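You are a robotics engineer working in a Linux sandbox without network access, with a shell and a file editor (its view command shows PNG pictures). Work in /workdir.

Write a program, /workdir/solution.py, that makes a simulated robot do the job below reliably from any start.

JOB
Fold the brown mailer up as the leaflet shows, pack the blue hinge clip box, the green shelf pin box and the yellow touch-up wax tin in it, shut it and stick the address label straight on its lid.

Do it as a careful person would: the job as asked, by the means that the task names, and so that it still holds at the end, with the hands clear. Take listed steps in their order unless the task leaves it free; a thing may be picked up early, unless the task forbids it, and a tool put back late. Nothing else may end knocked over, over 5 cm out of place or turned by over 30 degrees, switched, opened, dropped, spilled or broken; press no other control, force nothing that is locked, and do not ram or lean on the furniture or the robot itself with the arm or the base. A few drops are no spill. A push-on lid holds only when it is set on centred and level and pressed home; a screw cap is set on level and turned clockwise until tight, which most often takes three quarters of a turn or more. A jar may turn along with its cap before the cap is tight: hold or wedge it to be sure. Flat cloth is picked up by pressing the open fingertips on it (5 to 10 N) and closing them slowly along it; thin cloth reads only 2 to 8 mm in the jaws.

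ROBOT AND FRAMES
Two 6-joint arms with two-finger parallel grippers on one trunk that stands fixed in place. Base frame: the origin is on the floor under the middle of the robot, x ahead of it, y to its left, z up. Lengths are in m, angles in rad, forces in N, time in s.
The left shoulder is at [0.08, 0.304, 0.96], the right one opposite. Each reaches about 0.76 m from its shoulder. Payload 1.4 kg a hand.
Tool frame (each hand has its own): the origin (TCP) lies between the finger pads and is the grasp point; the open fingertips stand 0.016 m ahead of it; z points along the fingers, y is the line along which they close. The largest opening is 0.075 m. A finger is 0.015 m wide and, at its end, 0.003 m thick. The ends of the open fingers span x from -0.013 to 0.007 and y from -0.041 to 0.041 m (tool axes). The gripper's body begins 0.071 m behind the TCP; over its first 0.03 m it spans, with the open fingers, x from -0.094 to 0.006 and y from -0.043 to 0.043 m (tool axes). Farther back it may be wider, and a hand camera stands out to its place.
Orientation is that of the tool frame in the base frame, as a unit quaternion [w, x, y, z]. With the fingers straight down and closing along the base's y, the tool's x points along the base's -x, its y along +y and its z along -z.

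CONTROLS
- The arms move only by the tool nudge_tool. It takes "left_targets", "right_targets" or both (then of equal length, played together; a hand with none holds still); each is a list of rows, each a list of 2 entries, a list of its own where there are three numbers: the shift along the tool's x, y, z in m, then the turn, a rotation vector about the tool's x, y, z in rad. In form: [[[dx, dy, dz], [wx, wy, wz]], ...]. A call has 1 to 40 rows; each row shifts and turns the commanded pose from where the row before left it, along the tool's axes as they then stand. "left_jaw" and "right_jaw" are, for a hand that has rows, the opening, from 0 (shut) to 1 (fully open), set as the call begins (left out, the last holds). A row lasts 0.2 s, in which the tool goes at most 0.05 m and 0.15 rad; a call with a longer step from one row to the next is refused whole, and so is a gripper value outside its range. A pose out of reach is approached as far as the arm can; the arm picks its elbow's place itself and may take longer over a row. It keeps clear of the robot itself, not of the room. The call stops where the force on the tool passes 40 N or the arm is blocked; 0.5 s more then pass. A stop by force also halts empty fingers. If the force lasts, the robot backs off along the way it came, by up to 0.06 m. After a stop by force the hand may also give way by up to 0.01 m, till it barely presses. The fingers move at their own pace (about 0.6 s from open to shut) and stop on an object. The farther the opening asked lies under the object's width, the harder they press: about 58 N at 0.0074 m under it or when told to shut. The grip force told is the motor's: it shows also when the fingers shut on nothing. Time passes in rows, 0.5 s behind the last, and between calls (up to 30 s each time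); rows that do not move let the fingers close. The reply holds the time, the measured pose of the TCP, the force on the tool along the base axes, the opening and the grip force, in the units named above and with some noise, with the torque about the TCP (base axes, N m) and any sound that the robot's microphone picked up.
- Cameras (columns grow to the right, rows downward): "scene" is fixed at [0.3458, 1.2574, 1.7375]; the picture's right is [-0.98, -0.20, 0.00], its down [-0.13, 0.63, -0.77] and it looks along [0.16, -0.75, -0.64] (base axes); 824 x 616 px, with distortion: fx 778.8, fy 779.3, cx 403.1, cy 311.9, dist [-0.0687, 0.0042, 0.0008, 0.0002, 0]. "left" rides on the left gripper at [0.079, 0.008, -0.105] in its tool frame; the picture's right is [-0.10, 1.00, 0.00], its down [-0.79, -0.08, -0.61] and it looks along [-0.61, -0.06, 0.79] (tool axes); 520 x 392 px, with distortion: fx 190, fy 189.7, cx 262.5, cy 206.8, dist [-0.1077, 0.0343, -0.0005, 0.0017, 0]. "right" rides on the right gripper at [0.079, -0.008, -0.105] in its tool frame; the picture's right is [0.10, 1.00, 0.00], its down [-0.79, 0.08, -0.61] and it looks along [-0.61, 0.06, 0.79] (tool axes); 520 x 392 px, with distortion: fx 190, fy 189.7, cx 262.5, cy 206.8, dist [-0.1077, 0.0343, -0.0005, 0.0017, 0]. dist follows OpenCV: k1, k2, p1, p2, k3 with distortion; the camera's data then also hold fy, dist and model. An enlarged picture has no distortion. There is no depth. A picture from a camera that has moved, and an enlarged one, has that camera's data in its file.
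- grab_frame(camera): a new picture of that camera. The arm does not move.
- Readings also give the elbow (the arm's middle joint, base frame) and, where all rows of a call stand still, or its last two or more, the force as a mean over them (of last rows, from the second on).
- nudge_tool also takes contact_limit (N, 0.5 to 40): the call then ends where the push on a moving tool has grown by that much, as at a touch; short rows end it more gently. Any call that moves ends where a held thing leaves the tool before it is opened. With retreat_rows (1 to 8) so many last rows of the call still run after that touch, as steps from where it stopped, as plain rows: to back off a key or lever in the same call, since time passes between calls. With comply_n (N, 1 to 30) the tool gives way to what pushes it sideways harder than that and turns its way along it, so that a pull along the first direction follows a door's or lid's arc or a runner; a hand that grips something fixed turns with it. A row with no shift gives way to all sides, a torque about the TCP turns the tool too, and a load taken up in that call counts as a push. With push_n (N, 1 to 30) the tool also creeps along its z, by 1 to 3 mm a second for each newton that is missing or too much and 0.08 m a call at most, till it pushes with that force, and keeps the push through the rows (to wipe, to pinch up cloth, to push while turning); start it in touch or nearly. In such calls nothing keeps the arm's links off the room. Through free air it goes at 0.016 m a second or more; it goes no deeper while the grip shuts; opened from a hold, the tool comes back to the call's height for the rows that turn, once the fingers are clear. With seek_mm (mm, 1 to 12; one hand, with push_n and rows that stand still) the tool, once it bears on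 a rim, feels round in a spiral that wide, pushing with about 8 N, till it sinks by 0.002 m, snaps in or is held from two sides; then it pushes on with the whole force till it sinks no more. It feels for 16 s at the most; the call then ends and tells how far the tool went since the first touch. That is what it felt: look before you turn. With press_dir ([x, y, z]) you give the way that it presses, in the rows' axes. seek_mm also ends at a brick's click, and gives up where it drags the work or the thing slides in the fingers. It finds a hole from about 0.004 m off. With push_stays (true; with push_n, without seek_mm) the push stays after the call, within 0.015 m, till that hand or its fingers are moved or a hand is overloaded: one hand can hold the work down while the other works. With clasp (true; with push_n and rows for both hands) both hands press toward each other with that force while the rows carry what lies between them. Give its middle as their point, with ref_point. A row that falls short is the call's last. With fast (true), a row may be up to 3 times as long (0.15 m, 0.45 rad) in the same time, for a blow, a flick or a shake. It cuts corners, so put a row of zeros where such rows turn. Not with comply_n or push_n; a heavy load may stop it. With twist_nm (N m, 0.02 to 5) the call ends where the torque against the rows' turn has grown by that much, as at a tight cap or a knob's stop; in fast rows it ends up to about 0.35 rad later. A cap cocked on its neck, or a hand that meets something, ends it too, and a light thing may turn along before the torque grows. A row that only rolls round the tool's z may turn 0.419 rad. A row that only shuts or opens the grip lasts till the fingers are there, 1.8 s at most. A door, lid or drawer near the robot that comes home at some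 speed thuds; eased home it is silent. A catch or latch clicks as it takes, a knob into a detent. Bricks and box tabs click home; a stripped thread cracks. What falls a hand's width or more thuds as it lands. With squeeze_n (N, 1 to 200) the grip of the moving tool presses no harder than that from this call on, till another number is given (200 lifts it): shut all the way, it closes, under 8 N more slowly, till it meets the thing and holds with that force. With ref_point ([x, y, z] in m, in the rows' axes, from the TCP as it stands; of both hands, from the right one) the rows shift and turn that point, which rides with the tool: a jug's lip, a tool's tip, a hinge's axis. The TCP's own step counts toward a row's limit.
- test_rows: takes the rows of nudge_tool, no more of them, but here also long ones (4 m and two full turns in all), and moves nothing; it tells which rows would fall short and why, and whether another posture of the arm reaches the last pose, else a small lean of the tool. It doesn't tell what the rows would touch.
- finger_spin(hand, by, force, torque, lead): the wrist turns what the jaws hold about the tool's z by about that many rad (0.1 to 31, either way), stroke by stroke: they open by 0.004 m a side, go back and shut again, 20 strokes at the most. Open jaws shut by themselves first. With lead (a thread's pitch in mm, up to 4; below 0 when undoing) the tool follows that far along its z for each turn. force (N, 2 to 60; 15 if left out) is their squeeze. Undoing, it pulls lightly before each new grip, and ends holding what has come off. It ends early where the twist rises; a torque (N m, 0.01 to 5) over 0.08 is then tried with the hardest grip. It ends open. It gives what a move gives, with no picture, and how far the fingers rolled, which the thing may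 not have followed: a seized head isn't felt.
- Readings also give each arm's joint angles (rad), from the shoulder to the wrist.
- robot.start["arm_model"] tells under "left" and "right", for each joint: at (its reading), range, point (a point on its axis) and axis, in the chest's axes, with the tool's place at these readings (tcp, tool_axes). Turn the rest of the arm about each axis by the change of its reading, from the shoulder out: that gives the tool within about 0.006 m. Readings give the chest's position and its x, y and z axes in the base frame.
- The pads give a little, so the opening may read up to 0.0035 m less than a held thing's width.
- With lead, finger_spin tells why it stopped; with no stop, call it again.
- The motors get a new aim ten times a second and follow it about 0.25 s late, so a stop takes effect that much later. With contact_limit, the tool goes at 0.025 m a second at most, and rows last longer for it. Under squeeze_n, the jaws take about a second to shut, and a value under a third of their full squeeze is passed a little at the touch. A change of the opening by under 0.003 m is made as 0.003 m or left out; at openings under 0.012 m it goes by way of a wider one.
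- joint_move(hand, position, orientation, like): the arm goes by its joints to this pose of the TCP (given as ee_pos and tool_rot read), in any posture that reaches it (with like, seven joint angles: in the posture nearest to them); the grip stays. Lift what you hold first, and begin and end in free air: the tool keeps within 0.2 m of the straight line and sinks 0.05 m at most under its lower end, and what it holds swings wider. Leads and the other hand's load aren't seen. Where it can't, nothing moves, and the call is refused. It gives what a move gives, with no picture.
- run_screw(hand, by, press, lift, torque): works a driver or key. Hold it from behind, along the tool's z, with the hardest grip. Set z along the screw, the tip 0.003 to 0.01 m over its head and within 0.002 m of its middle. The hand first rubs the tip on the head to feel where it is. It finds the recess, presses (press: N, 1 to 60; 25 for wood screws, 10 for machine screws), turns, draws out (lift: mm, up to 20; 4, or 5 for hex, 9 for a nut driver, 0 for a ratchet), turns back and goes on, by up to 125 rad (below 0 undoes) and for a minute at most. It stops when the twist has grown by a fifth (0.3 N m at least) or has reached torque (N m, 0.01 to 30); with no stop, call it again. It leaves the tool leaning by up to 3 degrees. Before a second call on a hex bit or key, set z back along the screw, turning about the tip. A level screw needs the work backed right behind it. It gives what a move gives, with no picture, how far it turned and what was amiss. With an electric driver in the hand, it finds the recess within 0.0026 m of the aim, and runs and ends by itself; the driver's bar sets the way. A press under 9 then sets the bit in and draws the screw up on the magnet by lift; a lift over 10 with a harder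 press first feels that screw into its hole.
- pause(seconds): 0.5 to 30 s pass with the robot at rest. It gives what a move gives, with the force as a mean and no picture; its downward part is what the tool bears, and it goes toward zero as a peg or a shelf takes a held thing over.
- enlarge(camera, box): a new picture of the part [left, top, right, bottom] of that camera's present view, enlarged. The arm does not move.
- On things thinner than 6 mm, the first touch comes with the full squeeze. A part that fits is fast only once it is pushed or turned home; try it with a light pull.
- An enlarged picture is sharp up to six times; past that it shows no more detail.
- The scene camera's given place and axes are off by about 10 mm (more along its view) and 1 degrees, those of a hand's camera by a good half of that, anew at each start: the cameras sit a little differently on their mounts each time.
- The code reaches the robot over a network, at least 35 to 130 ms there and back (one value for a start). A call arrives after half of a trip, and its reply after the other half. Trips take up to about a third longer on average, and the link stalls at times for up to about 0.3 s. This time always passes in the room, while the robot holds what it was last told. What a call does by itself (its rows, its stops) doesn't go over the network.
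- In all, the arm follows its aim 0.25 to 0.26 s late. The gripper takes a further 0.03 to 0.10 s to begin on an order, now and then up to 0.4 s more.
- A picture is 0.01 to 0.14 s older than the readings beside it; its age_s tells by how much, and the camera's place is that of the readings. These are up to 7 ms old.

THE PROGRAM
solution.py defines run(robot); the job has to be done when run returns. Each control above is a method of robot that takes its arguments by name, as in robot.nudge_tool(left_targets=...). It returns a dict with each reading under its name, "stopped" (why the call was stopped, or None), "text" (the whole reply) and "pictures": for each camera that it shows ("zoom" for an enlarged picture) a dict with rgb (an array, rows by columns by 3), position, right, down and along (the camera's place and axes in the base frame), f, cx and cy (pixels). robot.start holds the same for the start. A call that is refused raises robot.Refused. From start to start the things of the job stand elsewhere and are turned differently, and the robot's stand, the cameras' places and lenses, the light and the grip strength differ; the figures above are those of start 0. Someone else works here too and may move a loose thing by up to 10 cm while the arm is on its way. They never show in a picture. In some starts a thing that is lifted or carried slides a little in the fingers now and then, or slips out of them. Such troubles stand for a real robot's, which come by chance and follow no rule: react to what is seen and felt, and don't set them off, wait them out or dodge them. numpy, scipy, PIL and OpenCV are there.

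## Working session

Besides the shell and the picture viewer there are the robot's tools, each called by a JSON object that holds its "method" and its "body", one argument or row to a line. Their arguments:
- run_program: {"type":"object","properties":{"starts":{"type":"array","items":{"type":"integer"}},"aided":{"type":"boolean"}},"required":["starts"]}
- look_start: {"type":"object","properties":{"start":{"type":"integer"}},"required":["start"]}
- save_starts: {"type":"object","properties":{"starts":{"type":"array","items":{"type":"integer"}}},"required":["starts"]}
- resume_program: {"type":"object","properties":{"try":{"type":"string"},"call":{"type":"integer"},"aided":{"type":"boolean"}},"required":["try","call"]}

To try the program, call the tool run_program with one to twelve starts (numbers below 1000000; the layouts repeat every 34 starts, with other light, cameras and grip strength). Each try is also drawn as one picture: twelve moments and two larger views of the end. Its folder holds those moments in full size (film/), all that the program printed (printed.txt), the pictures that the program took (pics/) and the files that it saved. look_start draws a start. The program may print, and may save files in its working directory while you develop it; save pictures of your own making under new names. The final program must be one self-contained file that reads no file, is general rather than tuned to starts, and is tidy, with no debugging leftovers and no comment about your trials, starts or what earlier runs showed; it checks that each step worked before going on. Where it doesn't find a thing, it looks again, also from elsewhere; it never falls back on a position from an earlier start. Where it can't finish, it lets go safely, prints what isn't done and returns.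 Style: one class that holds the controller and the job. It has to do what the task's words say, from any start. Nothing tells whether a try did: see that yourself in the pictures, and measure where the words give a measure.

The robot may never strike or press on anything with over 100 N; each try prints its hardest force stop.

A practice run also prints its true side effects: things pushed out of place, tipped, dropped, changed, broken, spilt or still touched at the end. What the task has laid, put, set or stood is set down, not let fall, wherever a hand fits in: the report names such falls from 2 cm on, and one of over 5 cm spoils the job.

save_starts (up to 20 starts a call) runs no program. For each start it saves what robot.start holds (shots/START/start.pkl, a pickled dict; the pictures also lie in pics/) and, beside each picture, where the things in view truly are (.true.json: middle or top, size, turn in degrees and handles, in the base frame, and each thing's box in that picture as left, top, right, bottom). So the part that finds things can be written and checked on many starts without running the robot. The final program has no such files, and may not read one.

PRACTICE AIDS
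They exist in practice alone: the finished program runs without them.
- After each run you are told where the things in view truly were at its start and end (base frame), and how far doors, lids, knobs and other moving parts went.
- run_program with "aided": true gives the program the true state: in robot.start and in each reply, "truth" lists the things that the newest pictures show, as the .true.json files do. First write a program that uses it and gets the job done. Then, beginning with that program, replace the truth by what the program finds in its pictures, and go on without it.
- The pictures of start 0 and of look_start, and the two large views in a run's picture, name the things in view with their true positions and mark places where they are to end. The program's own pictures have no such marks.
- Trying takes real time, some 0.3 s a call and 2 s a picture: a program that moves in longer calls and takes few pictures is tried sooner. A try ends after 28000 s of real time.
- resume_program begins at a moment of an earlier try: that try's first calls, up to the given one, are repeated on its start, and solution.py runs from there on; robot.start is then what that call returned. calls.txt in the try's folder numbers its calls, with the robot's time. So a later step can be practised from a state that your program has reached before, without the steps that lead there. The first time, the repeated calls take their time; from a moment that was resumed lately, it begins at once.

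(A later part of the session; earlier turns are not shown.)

```bash
cd /workdir && cat src/f_shut.py src/g_pack.py
```

```text
    # ------------------------------------------------------------ shutting

    def pinch(self, hand, above, grip, jaw=0.45, squeeze=20):
        self.go({hand: above}, jaws={hand: jaw})
        self.go({hand: [grip]}, speed=0.08)
        self.go({}, jaws={hand: 0}, still=6, squeeze_n=squeeze)

    def let_go(self, hand, away, jaw=0.45):
        self.go({hand: [self.arms[hand].aim]})
        self.go({}, jaws={hand: jaw}, still=2, squeeze_n=200)
        if away:
            self.go({hand: away}, still=1)

    def hold_side(self, hand):
        """Takes the locked side wall between the jaws and presses the box down by it."""
        def at(z, y=-0.02, force=(0, 0, 0)):
            return self.astride(hand, 0.095, z, 0, 38, force, y)
        if self.arms[hand].force[2] > -10:
            self.pinch(hand, [at(0.13, -0.05), at(0.08)], at(0.036), squeeze=40)
            self.go({hand: [at(0.036, force=(0, 0, -13))]})

    def on_lid(self, along, ahead, lid=None):
        """The Y and Z of the point so far along the lid from its crease and so far ahead of it."""
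        (cw, sw), lid = cos_sin(self.angles['back wall']), self.angles['lid'] if lid is None else lid
        c, s = cos_sin(self.angles['back wall'] + lid)
        return WALL_Y + WALL_SPAN * cw + along * c - ahead * s, CARD / 2 + WALL_SPAN * sw + along * s + ahead * c

    def fold_wing(self, hand, dwell):
        """Turns the lid's wing forward between the jaws, then pushes it on with the outer finger till it is nearly flat."""
        name, half = f'{hand} wing', 0.014

        def held(angle, r=0.024):
            c, s = cos_sin(angle)
            return self.spot(hand, WING_X + r * c, *self.on_lid(0.06, r * s), angle, 52, 90 - angle)

        def pushed(angle, push=0.0, off=0.0):
            c, s = cos_sin(angle)
            return self.spot(hand, WING_X + 0.034 * c + (0.002 + off) * s - half,
                             *self.on_lid(0.06, 0.034 * s - (0.002 + off) * c, np.interp(angle, (100, 150), (0, -6))),
                             90, 52, 0, (-push * s, -push * c, 0))
        start = self.angles[name]
        if start < 60:
            self.pinch(hand, [self.shifted(hand, held(start, 0.075), z=z) for z in (0.06, 0.015)], held(start), 0.5)
            self.log('pinched', hand)
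            self.follow(hand, [held(angle) for angle in np.linspace(start, 92, 7)[1:]])
            self.log('turned', hand)
        else:
            self.go({hand: [self.shifted(hand, pushed(start, 0, 0.008), 0, y, z) for y, z in ((-0.06, 0.04), (-0.04, 0), (0, 0))]},
                    jaws={hand: 2 * half / OPENING})
        self.follow(hand, [pushed(92, 1)], speed=0.03, jaws={hand: 2 * half / OPENING}, still=2, squeeze_n=200)
        self.overbend(hand, pushed, 92, 157, 0.05, dwell)
        self.go({hand: [pushed(85), self.shifted(hand, pushed(85), 0, -0.05, 0.01)]}, speed=0.1)
        self.angles[name] = 88

    def across_lid(self, hand, y, z, pitch, force=(0, 0, 0), back=0.0):
        """A pose whose jaws close across the lid's far edge. The point given lies so far back of their middle."""
        s, (c, sn) = SIDE[hand], cos_sin(pitch)
        R = rexp([np.radians(pitch), 0, 0]) @ axes(lean(180, 30) * [s, 1, 1], [s, 0, 0])
        M = self.box @ tip_at([s * 0.025, y - back * c, z - back * sn], R)
        return self.within_reach(hand, M), self.box[:3, :3] @ force

    def fold_tuck(self, hand):
        """Turns the tuck flap forward between the jaws, then pushes it on with the upper finger."""
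        half, lean = 0.012, 14

        def held(angle, lid, r=0.034, push=0.0):
            c, s = cos_sin(angle)
            return self.across_lid(hand, *self.on_lid(LID_SPAN + r * c, r * s, lid), max(angle + lid, 8), (0, push, 0))

        def pushed(angle, push=0.0):
            c, s = cos_sin(angle)
            return self.across_lid(hand, *self.on_lid(LID_SPAN + 0.038 * c + 0.002 * s, 0.038 * s - 0.002 * c, lean),
                                   np.interp(angle, (60, 90), (72, 55)), (0, np.interp(angle, (60, 120), (0.1, 0.55)) * push, -push), half)
        start, lid = self.angles['tuck flap'], self.angles['lid']
        self.pinch(hand, [held(start, lid, 0.075)], held(start, lid), 0.5, 30)
        self.log('pinched', hand)
        self.follow(hand, [held(angle, 0, push=angle / 70) for angle in np.linspace(start, 75, 6)[1:]])
        self.log('turned', hand)
        self.wait(7)
        self.follow(hand, [held(60, lean, 0.038)], speed=0.04, still=1)
        self.log('leant', hand)
        self.follow(hand, [pushed(61, 1.5)], speed=0.02, jaws={hand: 2 * half / OPENING}, still=1, squeeze_n=200)
        self.log('opened', hand)
        for angles in ((70, 80, 90), (100, 110, 115)):
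            self.go({hand: [pushed(angle, np.interp(angle, (60, 80, 115), (2, 5, 7.5))) for angle in angles]}, speed=0.04, still=1)
            self.log(f'push {angles[-1]}', hand)
        self.wait(4)
        self.go({hand: [pushed(100, 2), pushed(65), self.shifted(hand, pushed(60), 0.02, -0.04, 0.02)]}, speed=0.1)
        self.angles.update({'tuck flap': 68, 'lid': 4})

    def close_lid(self, hand, depth=0.014):
        """Carries the lid down with the tuck flap bent far in between the parted jaws, till the flap is in the box."""
        def wedged(lid, depth, push=0.0, turn=0.0, ahead=0.034):
            c, s = cos_sin(lid)
            return self.across_lid(hand, *self.on_lid(LID_SPAN - depth, ahead, lid), np.interp(lid, (16, 68), (12, 42)),
                                   (0, push * s - turn * c, -push * c - turn * s), -self.arms[hand].jaw * OPENING / 2)

        def pressed(lid, pitch, push, half):
            c, s = cos_sin(lid)
            return self.across_lid(hand, *self.on_lid(0.068, -0.002, lid), pitch, (0, -push * c, -push * s), half)
        lid = self.angles['lid']
        self.arms[hand].jaw = 0.038 / OPENING
        self.go({hand: [wedged(lid, -0.06, ahead=0.031)]}, jaws={hand: 0.038 / OPENING})
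        self.go({hand: [wedged(lid, -0.03, ahead=0.031), wedged(lid + 5, 0, 3, ahead=0.033), wedged(lid + 12, depth, 5.5)]}, speed=0.05, still=1)
        self.log('wedged', hand)
        self.go({hand: [wedged(lid, depth, 5, 1.8) for lid in (22, 30, 38)]}, speed=0.07)
        self.log('moved', hand)
        self.arms[hand].jaw = 0.042 / OPENING
        self.go({hand: [wedged(lid, depth, 5, 1.8) for lid in (46, 54)]}, speed=0.07, jaws={hand: 0.042 / OPENING})
        self.log('moved', hand)
        self.go({hand: [wedged(61, depth, 4.5, 2), wedged(68, depth, 3.5, 2.4)]}, speed=0.07)
        self.log('moved', hand)
        self.go({hand: [pressed(69, 24, 2, 0.022)]}, speed=0.04)
        self.log('over', hand)
        self.go({hand: [pressed(71, 12, 2.5, 0.032)]}, speed=0.02, jaws={hand: 0.064 / OPENING}, still=1)
        self.log('in', hand)
        self.go({hand: [pressed(80, 10, 5, 0.032), pressed(90, 8, 8, 0.032), pressed(90, 8, 14, 0.032)]}, speed=0.04, still=2)
        self.log('down', hand)
        self.wait(10)
        self.go({hand: [pressed(90, 8, 0, 0.032), self.shifted(hand, pressed(90, 8, 0, 0.032), z=0.09)]}, speed=0.1)

    # ------------------------------------------------------------ handling the items

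    def reachable(self, hand, M):
        """Whether the arm gets to the pose with its wrist, camera and palm clear of the robot's body."""
        model = self.arms[hand].model
        q, error = solve_joints(model, M, model.at, 0.08)
        places = forward(model, q)[2]
        balls = ((places[3], 0.098), (places[4], 0.104), (apply(M, [0.087, 0, -0.118]), 0.06), (apply(M, [-0.09, 0, -0.08]), 0.1))
        return error < 0.001 and q[2] > STRAIGHTEST and all(
            np.linalg.norm(np.maximum(p[::2] - BODY_CORNER, 0)) > radius + 0.01 for p, radius in balls)

    def bearing(self, hand, M):
        x, y, _ = M[:3, 3] - self.arms[hand].model.points[0]
        return np.degrees(np.arctan2(y, x))

    def overlook(self, hand, x, y, height=0.24):
        """Takes a picture of the bench round this place from well above it."""
        heading = self.bearing(hand, pose(p=[x, y, 0]))
        self.go({hand: [self.within_reach(hand, tip_at([x, y, BENCH + height], axes(-UP, turn_z(heading) @ [-1, 0, 0])))]},
                jaws={hand: 1}, still=2)
        return self.look(hand)

    def sight_item(self, item, views, near=None):
        """Takes up the item's place from the view that shows it best. Tells whether one does."""
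        best = max((locate_item(view, item, near) for view in views), key=lambda f: (f.score - 0.4) * min(f.pixels, 50))
        if best.score > 0.42:
            self.places[item.name] = best.pose
        return best.score > 0.42

    def search_item(self, item):
        for x, y in ITEM_LOOKOUTS:
            if self.sight_item(item, [self.overlook('left', x, y)]):
                return
        raise Unfinished(f'the {item.name} is not to be seen')

    def item_grip(self, place, tilt, up=0.0):
        """The hand's pose to hold an item that lies at this place, with the fingers leant along its length."""
        return place @ tip_at([0.007 * cos_sin(tilt)[1], 0, 0.0065 + up], axes(lean(0, tilt), [-1, 0, 0]))

    def can_grip(self, item, place, tilt):
        """Whether the left hand gets to the item at this place without meeting the others or the standing box."""
        blocks = [(self.places[other.name], np.array(other.size) * [0.5, 0.5, 1])
                  for other in ITEMS if other is not item and other.name in self.places]
        if self.angles['back wall'] > 45:
            blocks += [(self.box, (0.1, 0.06, 0.062)), (self.box @ pose(p=[0, 0.06, 0]), (0.14, 0.012, 0.225))]
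        M = self.item_grip(place, tilt)
        return all(np.linalg.norm(np.maximum(np.abs(apply(inverse(frame) @ M, middle)) - half, 0)) > radius
                   for frame, half in blocks for *middle, radius in HAND_BALLS) and all(
            self.reachable('left', self.item_grip(place, tilt, up)) for up in (0, 0.05))

    def grip_choices(self, item, tilts, place=None):
        """The item's place, turned the way that the fingers are to lean, and their tilt, for each grip in reach."""
        place = self.places[item.name] if place is None else place
        bearing = self.bearing('left', place)
        turn = wrap(heading_of(place) - bearing, 180)
        turns = (0, 30, -30, 70, -70) if item.round else (turn, wrap(turn + 180))
        choices = [(on_bench(*place[:2, 3], bearing + turn), tilt) for tilt in tilts for turn in turns]
        return [choice for choice in choices if self.can_grip(item, *choice)]

    def pick_up(self, item, tilts):
        """Comes down on the item, looking again on the way, and lifts it. Tells the tilt, or None if it is not held."""
        hand, heights = 'left', [0.09, 0.035]
        for _ in range(6):
            choices = self.grip_choices(item, tilts)
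            if not choices:
                return None
            place, tilt = choices[0]
            if not heights:
                break
            if gap(self.arms[hand].aim, self.item_grip(place, tilt, 0.09))[0] > 0.07:
                self.rise(hand, 0.11)
            self.go({hand: [self.within_reach(hand, self.item_grip(place, tilt, heights.pop(0)))]}, jaws={hand: 1}, still=2)
            self.refind(item)
            if np.linalg.norm(self.places[item.name][:3, 3] - place[:3, 3]) > 0.025:
                heights = [0.09, 0.035]
        if self.descend(hand, [self.item_grip(place, tilt, up) for up in (0.022, 0.001)]) is None:
            return None
        self.log('around', hand)
        self.go({}, jaws={hand: 0}, still=7, squeeze_n=12)
        self.carrying = self.holds(item)
        self.log(f'width {self.reading["left_gripper_width"]}', hand)
        if not self.carrying:
            self.go({}, jaws={hand: 1}, still=3, squeeze_n=200)
        self.go({hand: [self.item_grip(place, tilt, 0.03)]}, speed=0.08)
        return tilt if self.holds(item) else None

    def holds(self, item):
        return -0.006 < self.reading['left_gripper_width'] - item.size[1] < 0.003

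    def height(self, hand):
        return apply(self.arms[hand].aim, TIP)[2] - BENCH

    def rise(self, hand, height):
        """Takes the fingertips straight up to this height, if they are lower."""
        lack = height - self.height(hand)
        if lack > 0.005:
            self.go({hand: [self.shifted(hand, self.arms[hand].aim, z=lack)]})

    def release(self, item, room):
        self.carrying = False
        self.go({}, jaws={'left': (item.size[1] + room) / OPENING}, still=3, squeeze_n=200)

    def free_spots(self, item, tilt):
        """The places on the bench that fingers at this tilt reach, the nearest ones that are in nobody's way first."""
        spots = PLAN[cv2.erode(np.uint8(self.wood), cv2.getStructuringElement(cv2.MORPH_ELLIPSE, (11, 11))) > 0]
        far = np.linalg.norm((spots - self.arms['left'].model.points[0])[:, :2], axis=1)
        spots = spots[(spots[:, 0] > self.plan.route[0][0, 3] - 0.06) & (spots[:, 0] < 0.62) & (spots[:, 1] > 0.15)
                      & (far < 0.53 + 0.25 * cos_sin(tilt)[1])]
        room = np.minimum(room_left(spots, self.plan) - item.radius, self.apart(item, spots))
        way = np.linalg.norm(spots - self.places[item.name][:3, 3], axis=1)
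        return spots[np.argsort(way + 20 * np.maximum(0.018 - room, 0))][:300]

    def apart(self, item, spots):
        """How much room the item would leave to the other ones at each of these spots."""
        return np.min([np.linalg.norm(spots - self.places[other.name][:3, 3], axis=1) - item.radius - other.radius
                       for other in ITEMS if other is not item], 0)

    def free_place(self, item, tilt):
        """Where to put the item that is held at this tilt, so that it can be gripped for packing."""
        for spot in self.free_spots(item, min(tilt, item.tilts[0])):
            for turn in (0, 25, -25):
                place = on_bench(*spot[:2], self.bearing('left', pose(p=spot)) + turn)
                if self.can_grip(item, place, tilt) and self.can_grip(item, place, item.tilts[0]):
                    return place
        return self.places[item.name]

    def draw(self, item, press=6):
        """Presses the fingertips on an item that can't be gripped where it lies, and drags it to where it can."""
        hand, start = 'left', self.places[item.name]
        bearing, near = self.bearing(hand, start), min(self.apart(item, start[None, :3, 3])[0], 0) - 0.001
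        goals = (spot for spot in self.free_spots(item, -10) if self.grip_choices(item, ASIDE_TILTS, pose(start[:3, :3], spot))
                 and self.apart(item, np.linspace(start[:3, 3], spot, 12)).min() > near)
        for goal in goals:
            for tilt, roll in ((20, 0), (35, 0), (0, 75), (0, -75)):
                R = axes(lean(bearing, tilt), turn_z(bearing + roll) @ [-1, 0, 0])
                first, last = (tip_at(p + UP * item.size[2], R) for p in (start[:3, 3], goal))
                if self.reachable(hand, first) and self.reachable(hand, last):
                    force = press * (0.4 * unit(goal - start[:3, 3] + 1e-6) - UP)
                    self.rise(hand, 0.11)
                    self.go({hand: [self.shifted(hand, first, z=z) for z in (0.08, 0.015)]}, jaws={hand: 0})
                    self.go({hand: [first, (first, -press * UP), (first, force), (last, force), last]}, speed=0.06, still=1)
                    self.places[item.name] = pose(start[:3, :3], goal)
                    return
        raise Unfinished(f'the {item.name} is out of reach')

    def set_aside(self, item):
        """One try to move the item to a free place."""
        if not self.grip_choices(item, ASIDE_TILTS):
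            self.draw(item)
        elif (tilt := self.pick_up(item, ASIDE_TILTS)) is not None:
            self.put_down(item, self.free_place(item, tilt), tilt)
        self.rise('left', 0.09)
        self.refind(item)

    def put_down(self, item, place, tilt):
        self.go({'left': [self.item_grip(place, tilt, max(0.03, self.height('left') - 0.007))]}, speed=0.15)
        if self.holds(item):
            self.go({'left': [(self.item_grip(place, tilt), -2 * UP)]}, speed=0.06, still=1)
            self.places[item.name] = place
        self.release(item, OPENING)

    def refind(self, item):
        if not self.sight_item(item, [self.look('left')], self.places[item.name][:3, 3]):
            self.search_item(item)
        self.ilog(item)

    def look_in(self):
        hand = 'left'
        self.go({hand: [self.spot(hand, -0.015, -0.03, 0.15, 0, 0, 88)]}, jaws={hand: 0}, still=2)
        return self.look(hand)

    def descend(self, hand, aims, trim=(0, 0, 0)):
        """Goes from aim to aim, making up at each for what the soft joints leave. None if something is in the way."""
        for aim in aims:
            for _ in range(3):
                moved = self.go({hand: [pose(p=trim) @ aim]}, speed=0.06, still=1)
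                off = apply(aim, TIP) - apply(self.true_pose(hand), TIP)
                print('     off', fm(self.box[:3,:3].T@off*1e3), 'trim', fm(self.box[:3,:3].T@trim*1e3))
                if not moved or off[2] < -0.007:
                    return None
                if np.linalg.norm(off) < 0.002:
                    break
                trim = np.clip(trim + 0.7 * off, -0.012, 0.012)
        return trim

    def put_in(self, item, tilt):
        """Lowers the item that is held into its place in the box and lets go."""
        def at(x, y, z):
            return self.item_grip(self.box @ pose(turn_z(90), [x, y, CARD]), tilt, z)
        hand, (x, y) = 'left', item.lowered
        if not self.go({hand: [at(-0.23, -0.025, 0.035), at(-0.19, -0.025, 0.085)]}, speed=0.15, still=1):
            return
        self.watch()
        self.go({hand: [at(x, y - 0.02, 0.085), at(x, y - 0.004, 0.074)]}, speed=0.12, still=1)
        self.track(cameras=[hand])
        trim = self.descend(hand, [at(x, y, z) for z in (0.068, 0.048, 0.027, 0.005)] + [at(*item.set_down, 0.004)])
        self.log('down', hand)
        if trim is None:
            return self.rise(hand, 0.1)
        path = [at(*item.set_down, 0)]
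        self.go({hand: [pose(p=trim) @ path[0]]}, speed=0.04, still=1)
        self.release(item, 0.005)
        if item.shove:
            finger = TIP + [0, item.size[1] / 2 + 0.0025, 0]
            rolled = tip_at(apply(path[0], finger), rexp(self.box[:3, 1] * -0.3) @ path[0][:3, :3], finger)
            path += [self.shifted(hand, rolled, 0, 0, 0.002), self.shifted(hand, rolled, -item.shove - 0.0025, 0, 0.002),
                     self.shifted(hand, rolled, 0.005 - item.shove, 0, 0.004)]
        path += [self.shifted(hand, path[-1], 0, -0.004, 0.03), self.shifted(hand, path[-1], 0, -0.012, 0.085)]
        self.go({hand: [pose(p=trim) @ M for M in path[1:]]}, speed=0.05)
```

```bash
cd /workdir && cat src/h_label.py src/i_job.py
```

```text
    # ------------------------------------------------------------ labelling

    def take_label(self, camera):
        """Pinches the label's free end and peels it off. Tells whether it has left the feeder."""
        hand = 'right'

        def at(y, z):
            return self.label @ tip_at([0, y, z], axes(lean(90, LABEL_TILT), [camera, 0, 0]))

        def sight():
            found = fit_label(self.look(hand), self.label, True)
            self.log(f'label {found.score:.2f} {fm(apply(inverse(self.label), found.pose[:3, 3]) * 1e3)} {heading_of(inverse(self.label) @ found.pose):.0f}')
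            if found.score > 0.2 and np.less(gap(found.pose, self.label), (0.02, 0.2)).all():
                self.label = found.pose
            return found.score > 0.2
        self.overlook(hand, *self.label[:2, 3], 0.22)
        self.go({hand: [at(-0.07, 0.09)]}, jaws={hand: 0.35}, still=2)
        sight()
        self.lab2()
        self.go({hand: [at(-0.058, 0.03), at(-0.055, 0)]}, speed=0.1, still=1)
        self.settle([hand], 3)
        self.go({hand: [(at(-0.026, 0.004), self.arms[hand].force)]}, speed=0.05, still=1)
        self.log('around', hand)
        self.go({}, jaws={hand: 0}, still=6, squeeze_n=20)
        self.log(f'shut {self.reading[hand + "_gripper_width"]}', hand)
        for path in (((-0.027, 0.02), (-0.015, 0.045)), ((-0.01, 0.07), (-0.03, 0.11))):
            self.follow(hand, [at(*point) for point in path], speed=0.04, still=1)
        if not sight():
            return True
        self.go({}, jaws={hand: 0.35}, still=2, squeeze_n=200)
        return False

    def lay_label(self, camera):
        """Sets the label's far end on the lid, lowers the rest, and lets go while the left hand holds it down."""
        def at(slope, reach=0.066, up=0.0):
            c, s = cos_sin(slope)
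            return self.box @ tip_at([LABEL_X, 0.04 - reach * c, LID_Z + reach * s + up], axes(lean(90, LABEL_TILT), [camera, 0, 0]))

        def finger(z, push=0):
            return self.spot('left', -LABEL_X, 0.026, LID_Z + z, 0, 33, 90, (0, 0, -push))
        droop = 96 - LABEL_TILT
        self.go({'right': [at(droop, 0.068, 0.06)]}, speed=0.12, still=1)
        self.track(cameras=['left'])
        self.go({'right': [at(droop, 0.068, 0.015)]}, speed=0.12, still=1)
        self.settle(['right'], 2, 2, 0.0015)
        self.lab('above')
        self.go({'right': [at(droop, 0.068, -0.002)]}, speed=0.03, still=1)
        self.lab('touch')
        self.follow('right', [at(slope) for slope in np.linspace(droop, 8, 5)[1:]], speed=0.03, still=1)
        self.lab('laid')
        self.go({'left': [finger(0.06), finger(0.015)]}, jaws={'left': 0})
        self.go({'left': [finger(0.002), finger(0.002, 8)]}, speed=0.04, still=2)
        self.lab('held')
        self.go({}, jaws={'right': 0.16}, still=2, squeeze_n=200)
        self.lab('open')
        self.follow('right', [self.shifted('right', at(8), 0, -0.02, 0.002), self.shifted('right', at(8), 0, -0.04, 0.03)], speed=0.03, still=1)
        self.lab('off')
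        self.go({'right': [self.shifted('right', at(8), 0.05, -0.03, 0.1), self.lookout('right')]})
        self.go({'left': [finger(0.002), finger(0.03)]}, speed=0.06)

    def rub_label(self):
        """Presses the label on with the left hand's fingertips, row by row."""
        for opening, rows in ((0.014, (0.03, 0.01, -0.01, -0.03)), (0.044, (-0.031, -0.01, 0.01, 0.031))):
            path = [self.spot('left', -LABEL_X, y, LID_Z + z, 90, 0, 0, (0, 0, -push))
                    for y in rows for z, push in ((0.014, 0), (0, 0), (0, 9), (0, 9), (0, 0), (0.014, 0))]
            self.go({'left': path[:1]}, jaws={'left': opening / OPENING})
            self.go({'left': path}, speed=0.07)
            self.lab('dabbed')
        self.go({'left': [self.shifted('left', path[-1], z=0.05), self.lookout('left')]}, still=1)

    # ------------------------------------------------------------ the job

    def find_label(self):
        """Looks for the label from above till two looks from different places agree."""
        seen = [locate_label(view) for view in self.survey if view.camera == 'right']
        for x, y in LABEL_LOOKOUTS:
            found = locate_label(self.overlook('right', x, y, 0.27))
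            self.log(f'label {found.score:.2f} {fm(found.pose[:3, 3] * 1e3)} {heading_of(found.pose):.0f}')
            if found.score > 0.3 and any(f.score > 0.2 and np.less(gap(f.pose, found.pose), (0.025, 0.3)).all() for f in seen):
                self.label = found.pose
                return
            seen.append(found)
        raise Unfinished('the label is not to be seen')

    def find_items(self):
        views = [self.overlook('left', x, y) for x, y in ITEM_LOOKOUTS[:2]]
        self.wood = bench_map(self.survey + views, self.box)
        for item in ITEMS:
            if not self.sight_item(item, views + [view for view in self.survey if view.camera == 'left']):
                self.search_item(item)
            self.ilog(item)

    def label_camera(self):
        """On which side of the fingers the right hand's camera has to be for its wrist to reach the label."""
        return 1 if wrap(heading_of(self.label) + 90 - self.bearing('right', self.label)) <= 30 else -1

    def in_the_way(self, item):
        return room_left(outline_of(self.places[item.name], item.size), self.plan).min() < 0.008

    def make_room(self):
        """Plans where the mailer is to lie, and moves the items out of its way."""
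        self.find_label()
        self.find_items()
        self.plan = plan_places(self.box, self.label, -88 if self.label_camera() > 0 else -70)
        self.log('plan ' + ' '.join(fm([*M[:2, 3] * 1e3, heading_of(M)]) for M in self.plan.route + [self.plan.right, self.plan.rest]))
        for _ in range(9):
            blocking = [item for item in ITEMS if self.in_the_way(item)]
            if not blocking:
                return
            self.set_aside(max(blocking, key=lambda item: self.places[item.name][1, 3]))
        raise Unfinished('there is no room to fold the mailer')

    def fold_box(self):
        self.park(*HANDS)
        self.watch()
        for goal in self.plan.route[1:]:
            self.bring_blank(goal)
        self.park(*HANDS)
        self.watch()
        self.checkpoint('dragged')
        self.fold_wall('back wall')
        self.fold_wall('front wall')
        self.checkpoint('walls')
        self.fold_ears('left')
        self.slide(self.plan.ears)
        self.fold_ears('right')
        self.slide(self.plan.right)
        self.checkpoint('ears')
        self.fold_side('right')
        self.slide(self.plan.rest)
        self.checkpoint('rside')
        self.fold_side('left')
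        self.watch()
        self.checkpoint('sides')

    def lies_inside(self, item):
        view = self.look_in()
        box = fit_mailer([view], self.box, self.angles).box
        found = locate_item(view, item, box[:3, 3], BENCH + CARD)
        if found.score < 0.4:
            return False
        self.places[item.name] = found.pose
        self.log(f'inside {found.score:.2f} {fm(apply(inverse(box), found.pose[:3, 3]) * 1e3)}')
        self.ilog(item)
        return (np.abs(apply(inverse(box), found.pose[:3, 3])[:2]) < (0.08, 0.045)).all()

    def pack(self, item):
        self.go({'right': [self.spot('right', 0.2, -0.03, 0.18, 20, 22, 30)]})
        for _ in range(6):
            self.rise('left', 0.14)
            self.overlook('left', *self.places[item.name][:2, 3])
            self.refind(item)
            if not self.grip_choices(item, item.tilts):
                self.set_aside(item)
                continue
            tilt = self.pick_up(item, item.tilts)
            if tilt is None:
                continue
            self.put_in(item, tilt)
            if self.holds(item) and self.carrying:
                self.put_down(item, self.free_place(item, tilt), tilt)
            elif self.lies_inside(item):
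                return
            self.carrying = False
        raise Unfinished(f'the {item.name} is not packed')

    def fold_flaps(self):
        self.park(*HANDS)
        self.watch({'lid': (-5, 25)})
        for hand in HANDS:
            name = f'{hand} wing'
            for dwell in (6, 10, 14, 20):
                if self.angles[name] > 84:
                    break
                if self.arms[hand].force[2] < -10:
                    self.park(hand)
                    self.watch()
                self.hold_side(OTHER[hand])
                self.fold_wing(hand, dwell)
                self.park(hand)
                self.watch({name: (0, 130), 'lid': (-5, 25)}, [hand])
            else:
                raise Unfinished(f'the {name} does not stay in')
        for _ in range(4):
            if self.angles['tuck flap'] > 48:
                return self.park(*HANDS)
            self.hold_side('left')
            self.go({'right': [self.spot('right', 0.1, -0.03, 0.24, 45, 35, 50)]})
            self.fold_tuck('right')
            self.park('right')
            self.watch({'tuck flap': (0, 100), 'lid': (-5, 25)}, ['right'])
        raise Unfinished('the tuck flap does not stay in')

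    def shut_box(self):
        self.fold_flaps()
        self.checkpoint('flaps')
        for _ in range(4):
            self.watch({'tuck flap': (0, 100), 'lid': (-5, 100)})
            if self.angles['lid'] > 85:
                return
            self.go({'left': [self.spot('left', 0.25, -0.01, 0.16, 20, 22, 30)],
                     'right': [self.spot('right', 0.1, -0.03, 0.24, 45, 35, 50)]})
            self.close_lid('right')
            self.park(*HANDS)
            self.angles.update({'lid': 91, 'tuck flap': 92})
        raise Unfinished('the lid is not shut')

    def label_box(self):
        camera = self.label_camera()
        if not any(self.take_label(camera) for _ in range(3)):
            raise Unfinished('the label does not come off the feeder')
        self.checkpoint('held')
        self.lay_label(camera)
        self.rub_label()
        self.park(*HANDS)
        self.watch()
        wanted = self.box @ pose(p=[LABEL_X, 0, LID_Z])
        found = max((fit_label(self.look(hand), wanted, False) for hand in HANDS), key=lambda fit: fit.score)
        self.lab(f'end {found.score:.2f} {fm(apply(inverse(wanted), found.pose[:3, 3]) * 1e3)} {heading_of(inverse(wanted) @ found.pose):.0f}')

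    def work(self):
        self.calibrate()
        self.log('cal ' + fm(self.misfit, 1))
        self.make_room()
        self.checkpoint('room')
        self.fold_box()
        for item in ITEMS:
            self.pack(item)
        self.checkpoint('packed')
        self.shut_box()
        self.checkpoint('shut')
        self.label_box()
```

```bash
cd /workdir; ls runs | tail -12; cat runs/078_start3/log.txt | tail -120
```

```text
077_start10
077_start2
077_start3
077_start4
077_start5
077_start9
078_start1
078_start2
078_start3
078_start32
078_start5
078_start8
474 width 0.0467 l tip[-401 225 6] err[1 -2 -3] F[0 -0 1]  dbox[-11 -3 0]
480 yellow true [598 413 748] -108 tilt0 err [16 -13] -78 inbox [-405 183 8] -21 
484 yellow true [598 413 748] -108 tilt0 err [19 -13] -70 inbox [-405 183 8] -21 
486 yellow true [598 413 748] -108 tilt0 err [20 -12] -76 inbox [-405 183 8] -21 
488 yellow true [598 413 748] -108 tilt0 err [19 -13] -82 inbox [-405 183 8] -21 
     off [2 0 -0] trim [0 0 0]
     off [2 1 0] trim [0 0 0]
     off [-1 1 1] trim [1 1 0]
491 around l tip[-403 198 7] err[0 -2 -1] F[0 1 -1]  dbox[-11 -3 0]
492 width 0.0466 l tip[-403 199 6] err[0 -0 -1] F[0 1 -1]  dbox[-11 -3 0]
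496 track 0.74 n595  |  dbox[-10 -3 2]
498 track 0.72 n289  |  dbox[-8 -3 1]
     off [-1 3 1] trim [0 0 0]
     off [-0 2 3] trim [-0 2 1]
     off [0 1 2] trim [-1 3 3]
     off [2 1 1] trim [-1 3 3]
     off [-0 -0 0] trim [1 4 4]
     off [-2 -1 -1] trim [1 4 4]
     off [-1 -1 -2] trim [-0 3 3]
     off [-1 -1 -1] trim [-1 2 1]
     off [1 2 1] trim [-1 2 1]
     off [1 0 2] trim [-0 4 2]
     off [-0 -1 0] trim [0 4 4]
     off [0 -0 -1] trim [0 4 4]
510 down l tip[-26 -12 14] err[-0 -4 -3] F[-0 0 1]  dbox[-8 -3 1]
515 inside 0.62 [-28 -16 3]   dbox[-8 -3 1]
515 yellow true [418 26 751] -116 tilt0 err [4 -9] -58 inbox [-28 -17 11] -29 
== packed call 515 t=820
518 track 0.72 n615 lid:1 |  dbox[-8 -7 1]
525 pinched l tip[-110 55 118] err[1 -3 -2] F[0 1 -0] lw=-0 dbox[-8 -6 1]
526 turned l tip[-86 29 118] err[1 -6 -3] F[-1 0 1] lw=90 lid=1 dbox[-8 -6 1]
528 push 114 l tip[-70 29 120] err[-9 -0 -3] F[2 1 -1] lw=97 lid=-2 dbox[-8 -6 1]
529 push 135 l tip[-58 40 121] err[-8 1 -2] F[3 2 -1] lw=124 lid=-6 dbox[-8 -6 1]
530 push 157 l tip[-46 55 124] err[-4 4 2] F[2 2 0] bw=88 lw=156 lid=-8 dbox[-7 -6 1]
533 settled l tip[-38 54 124] err[4 3 2] F[0 -1 2] lw=162 dbox[-7 -6 1]
534 dwelt l tip[-38 53 124] err[4 2 2] F[0 -0 1]  dbox[-7 -6 1]
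538 track 0.72 n242 lw:95 lid:1 | lw=96 lid=-1 dbox[-6 -7 2]
544 track 0.72 n602  | bw=89 dbox[-8 -7 2]
551 pinched r tip[110 54 118] err[-1 -5 -2] F[0 0 0] lw=90 dbox[-9 -7 2]
552 turned r tip[86 31 119] err[-0 -4 -2] F[0 -0 1] lid=1 rw=90 dbox[-9 -7 2]
554 push 114 r tip[70 31 120] err[9 1 -2] F[-2 -0 0] lid=-2 rw=96 dbox[-9 -7 2]
555 push 135 r tip[60 40 121] err[9 2 -2] F[-3 2 -1] lid=-6 rw=122 dbox[-9 -7 2]
556 push 157 r tip[49 55 123] err[6 4 1] F[-2 2 -0] lid=-8 rw=155 dbox[-10 -6 2]
559 settled r tip[39 53 124] err[-3 2 2] F[0 -1 2] rw=162 dbox[-10 -6 2]
560 dwelt r tip[39 53 124] err[-3 2 2] F[0 -1 2]  dbox[-10 -6 2]
564 track 0.72 n264 rw:98 lid:1 | lid=-2 rw=96 dbox[-10 -6 0]
568 pinched r tip[25 55 201] err[-0 -6 -1] F[0 1 0] tf=9 dbox[-10 -6 0]
569 turned r tip[25 29 177] err[0 1 -0] F[-1 1 0] tf=78 dbox[-10 -6 0]
571 leant r tip[24 1 177] err[-1 2 -0] F[0 -1 0] lid=8 tf=64 dbox[-10 -6 0]
572 opened r tip[24 -3 171] err[-1 1 4] F[-1 1 -2] tf=61 dbox[-10 -6 0]
573 push 90 r tip[24 -1 164] err[-1 8 15] F[-2 5 -9] lid=5 tf=79 dbox[-10 -6 0]
574 push 115 r tip[24 12 153] err[-1 15 19] F[-0 1 -8] lid=1 tf=105 dbox[-10 -6 0]
578 track 0.69 n231 tf:61 lid:6 | rwt=88 tf=60 dbox[-12 -5 0]
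== flaps call 582 t=949
584 track 0.73 n570 tf:60 lid:5 | riw=91 dbox[-9 -7 1]
587 wedged r tip[26 21 148] err[1 2 2] F[-0 1 -5] bw=91 lid=9 tf=124 dbox[-9 -7 1]
588 moved r tip[25 -0 128] err[0 7 4] F[-1 1 -6] lid=25 tf=129 dbox[-9 -7 1]
589 moved r tip[26 -7 111] err[1 13 8] F[1 -0 -3] lid=34 tf=132 dbox[-9 -7 1]
590 moved r tip[25 -11 95] err[0 15 14] F[1 -2 -1] lid=44 dbox[-9 -7 1]
591 over r tip[24 -2 99] err[-1 22 19] F[-0 -4 -2] lid=36 dbox[-9 -7 1]
592 in r tip[23 -8 97] err[-2 28 17] F[-0 -4 -2] lid=31 tf=89 dbox[-10 -10 1]
593 down r tip[22 1 87] err[-3 43 27] F[-2 -2 -17] tf=101 dbox[-10 -9 1]
   !! 595 stopped in row 9 (right hand): the held thing left the tool; the commanded pose is now the measured one
601 track 0.73 n478 tf:71 lid:19 | lid=16 tf=76 dbox[-8 -7 2]
604 wedged r tip[30 2 127] err[5 2 -5] F[0 1 -3] lid=28 tf=126 dbox[-8 -6 2]
605 moved r tip[30 -10 116] err[5 -2 -8] F[-0 1 -4] lid=38 tf=124 dbox[-7 -6 2]
606 moved r tip[31 -15 100] err[6 5 -3] F[-1 2 -4] lid=46 tf=128 dbox[-7 -6 2]
607 moved r tip[31 -19 84] err[6 7 3] F[-1 1 -4] lid=58 dbox[-7 -5 2]
608 over r tip[28 -23 81] err[3 2 1] F[-2 0 -5] lid=65 tf=121 dbox[-10 -4 2]
609 in r tip[26 -29 82] err[1 7 2] F[0 -2 -1] tf=105 dbox[-10 -3 2]
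610 down r tip[28 -38 57] err[3 4 -3] F[0 -2 -11] lid=91 tf=88 dbox[-8 -6 2]
615 track 0.74 n638 tf:84 lid:92 |  dbox[-9 -5 2]
== shut call 615 t=1016
   IK 618 right [0.003 0.063] [-0.45 -1.08 2.92 0.60 1.01 -2.06]
619 label 0.44 [-0 -5 0] -0   dbox[-9 -5 2]
619 label err [-7 9 0] 2
   IK 620 right [0.002 0.051] [-0.43 -1.06 2.98 0.51 1.02 -2.06]
   !! 620 right hand out of reach, approached as far as the arm can: row 2 (row 2: the arm would meet the robot's body; short by 0.006 m and 0.0 rad)
   IK 621 right [0.005 0.010] [-0.35 -0.94 3.05 0.27 1.08 -1.99]
   !! 621 right hand out of reach, approached as far as the arm can: row 1 (row 1: the arm would meet the robot's body; short by 0.012 m and 0.017 rad)
621 around r tip[333 -81 138] err[0 0 0] F[-0 3 -2]  dbox[-9 -5 2]
622 shut 0.0 r tip[333 -82 136] err[1 -1 -2] F[0 -0 0]  dbox[-9 -5 2]
   IK 623 right [0.008 0.016] [-0.33 -0.90 3.05 0.22 1.10 -1.97]
   !! 623 right hand out of reach, approached as far as the arm can: row 1 (row 1: the arm would meet the robot's body; short by 0.01 m and 0.017 rad)
626 label 0.43 [-0 5 0] 1   dbox[-9 -5 2]
   IK 630 right [0.003 0.080] [-0.46 -1.07 2.91 0.59 1.00 -2.06]
631 label 0.45 [0 -6 0] 0   dbox[-9 -5 2]
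631 label err [-7 9 0] 1
   IK 632 right [0.003 0.076] [-0.45 -1.05 2.97 0.51 1.00 -2.06]
   !! 632 right hand out of reach, approached as far as the arm can: row 2 (row 2: the arm would meet the robot's body; short by 0.008 m and 0.0 rad)
   IK 633 right [0.008 0.017] [-0.38 -0.91 3.05 0.25 1.05 -2.00]
   !! 633 right hand out of reach, approached as far as the arm can: row 1 (row 1: the arm would meet the robot's body; short by 0.012 m and 0.017 rad)
633 around r tip[333 -84 134] err[0 0 0] F[-0 -0 0]  dbox[-9 -5 2]
634 shut 0.0 r tip[333 -84 133] err[-0 1 -1] F[1 -3 2]  dbox[-9 -5 2]
   IK 635 right [0.007 0.014] [-0.36 -0.88 3.05 0.23 1.06 -2.00]
   !! 635 right hand out of reach, approached as far as the arm can: row 1 (row 1: the arm would meet the robot's body; short by 0.008 m and 0.017 rad)
638 label 0.46 [-0 5 0] -0   dbox[-9 -5 2]
   IK 642 right [0.003 0.082] [-0.46 -1.07 2.91 0.60 1.00 -2.06]
643 label 0.45 [0 -6 0] -0   dbox[-9 -5 2]
643 label err [-7 10 0] 1
   IK 644 right [0.003 0.072] [-0.45 -1.05 2.97 0.52 1.01 -2.06]
   !! 644 right hand out of reach, approached as far as the arm can: row 2 (row 2: the arm would meet the robot's body; short by 0.008 m and 0.0 rad)
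   IK 645 right [0.009 0.019] [-0.36 -0.91 3.05 0.25 1.06 -1.99]
   !! 645 right hand out of reach, approached as far as the arm can: row 1 (row 1: the arm would meet the robot's body; short by 0.012 m and 0.017 rad)
645 around r tip[332 -83 135] err[0 0 0] F[-0 1 -1]  dbox[-9 -5 2]
646 shut 0.0 r tip[333 -83 134] err[1 0 -1] F[0 -1 0]  dbox[-9 -5 2]
   IK 647 right [0.012 0.024] [-0.33 -0.87 3.05 0.19 1.08 -1.98]
   !! 647 right hand out of reach, approached as far as the arm can: row 1 (row 1: the arm would meet the robot's body; short by 0.011 m and 0.017 rad)
650 label 0.45 [-0 6 0] -0   dbox[-9 -5 2]
Traceback (most recent call last):
  File "solution.py", line 2084, in attempt
    try: f()
         ~^^
  File "solution.py", line 2013, in work
    self.label_box()
    ~~~~~~~~~~~~~~^^
  File "solution.py", line 1992, in label_box
    raise Unfinished('the label does not come off the feeder')
<run_path>.Unfinished: the label does not come off the feeder
```

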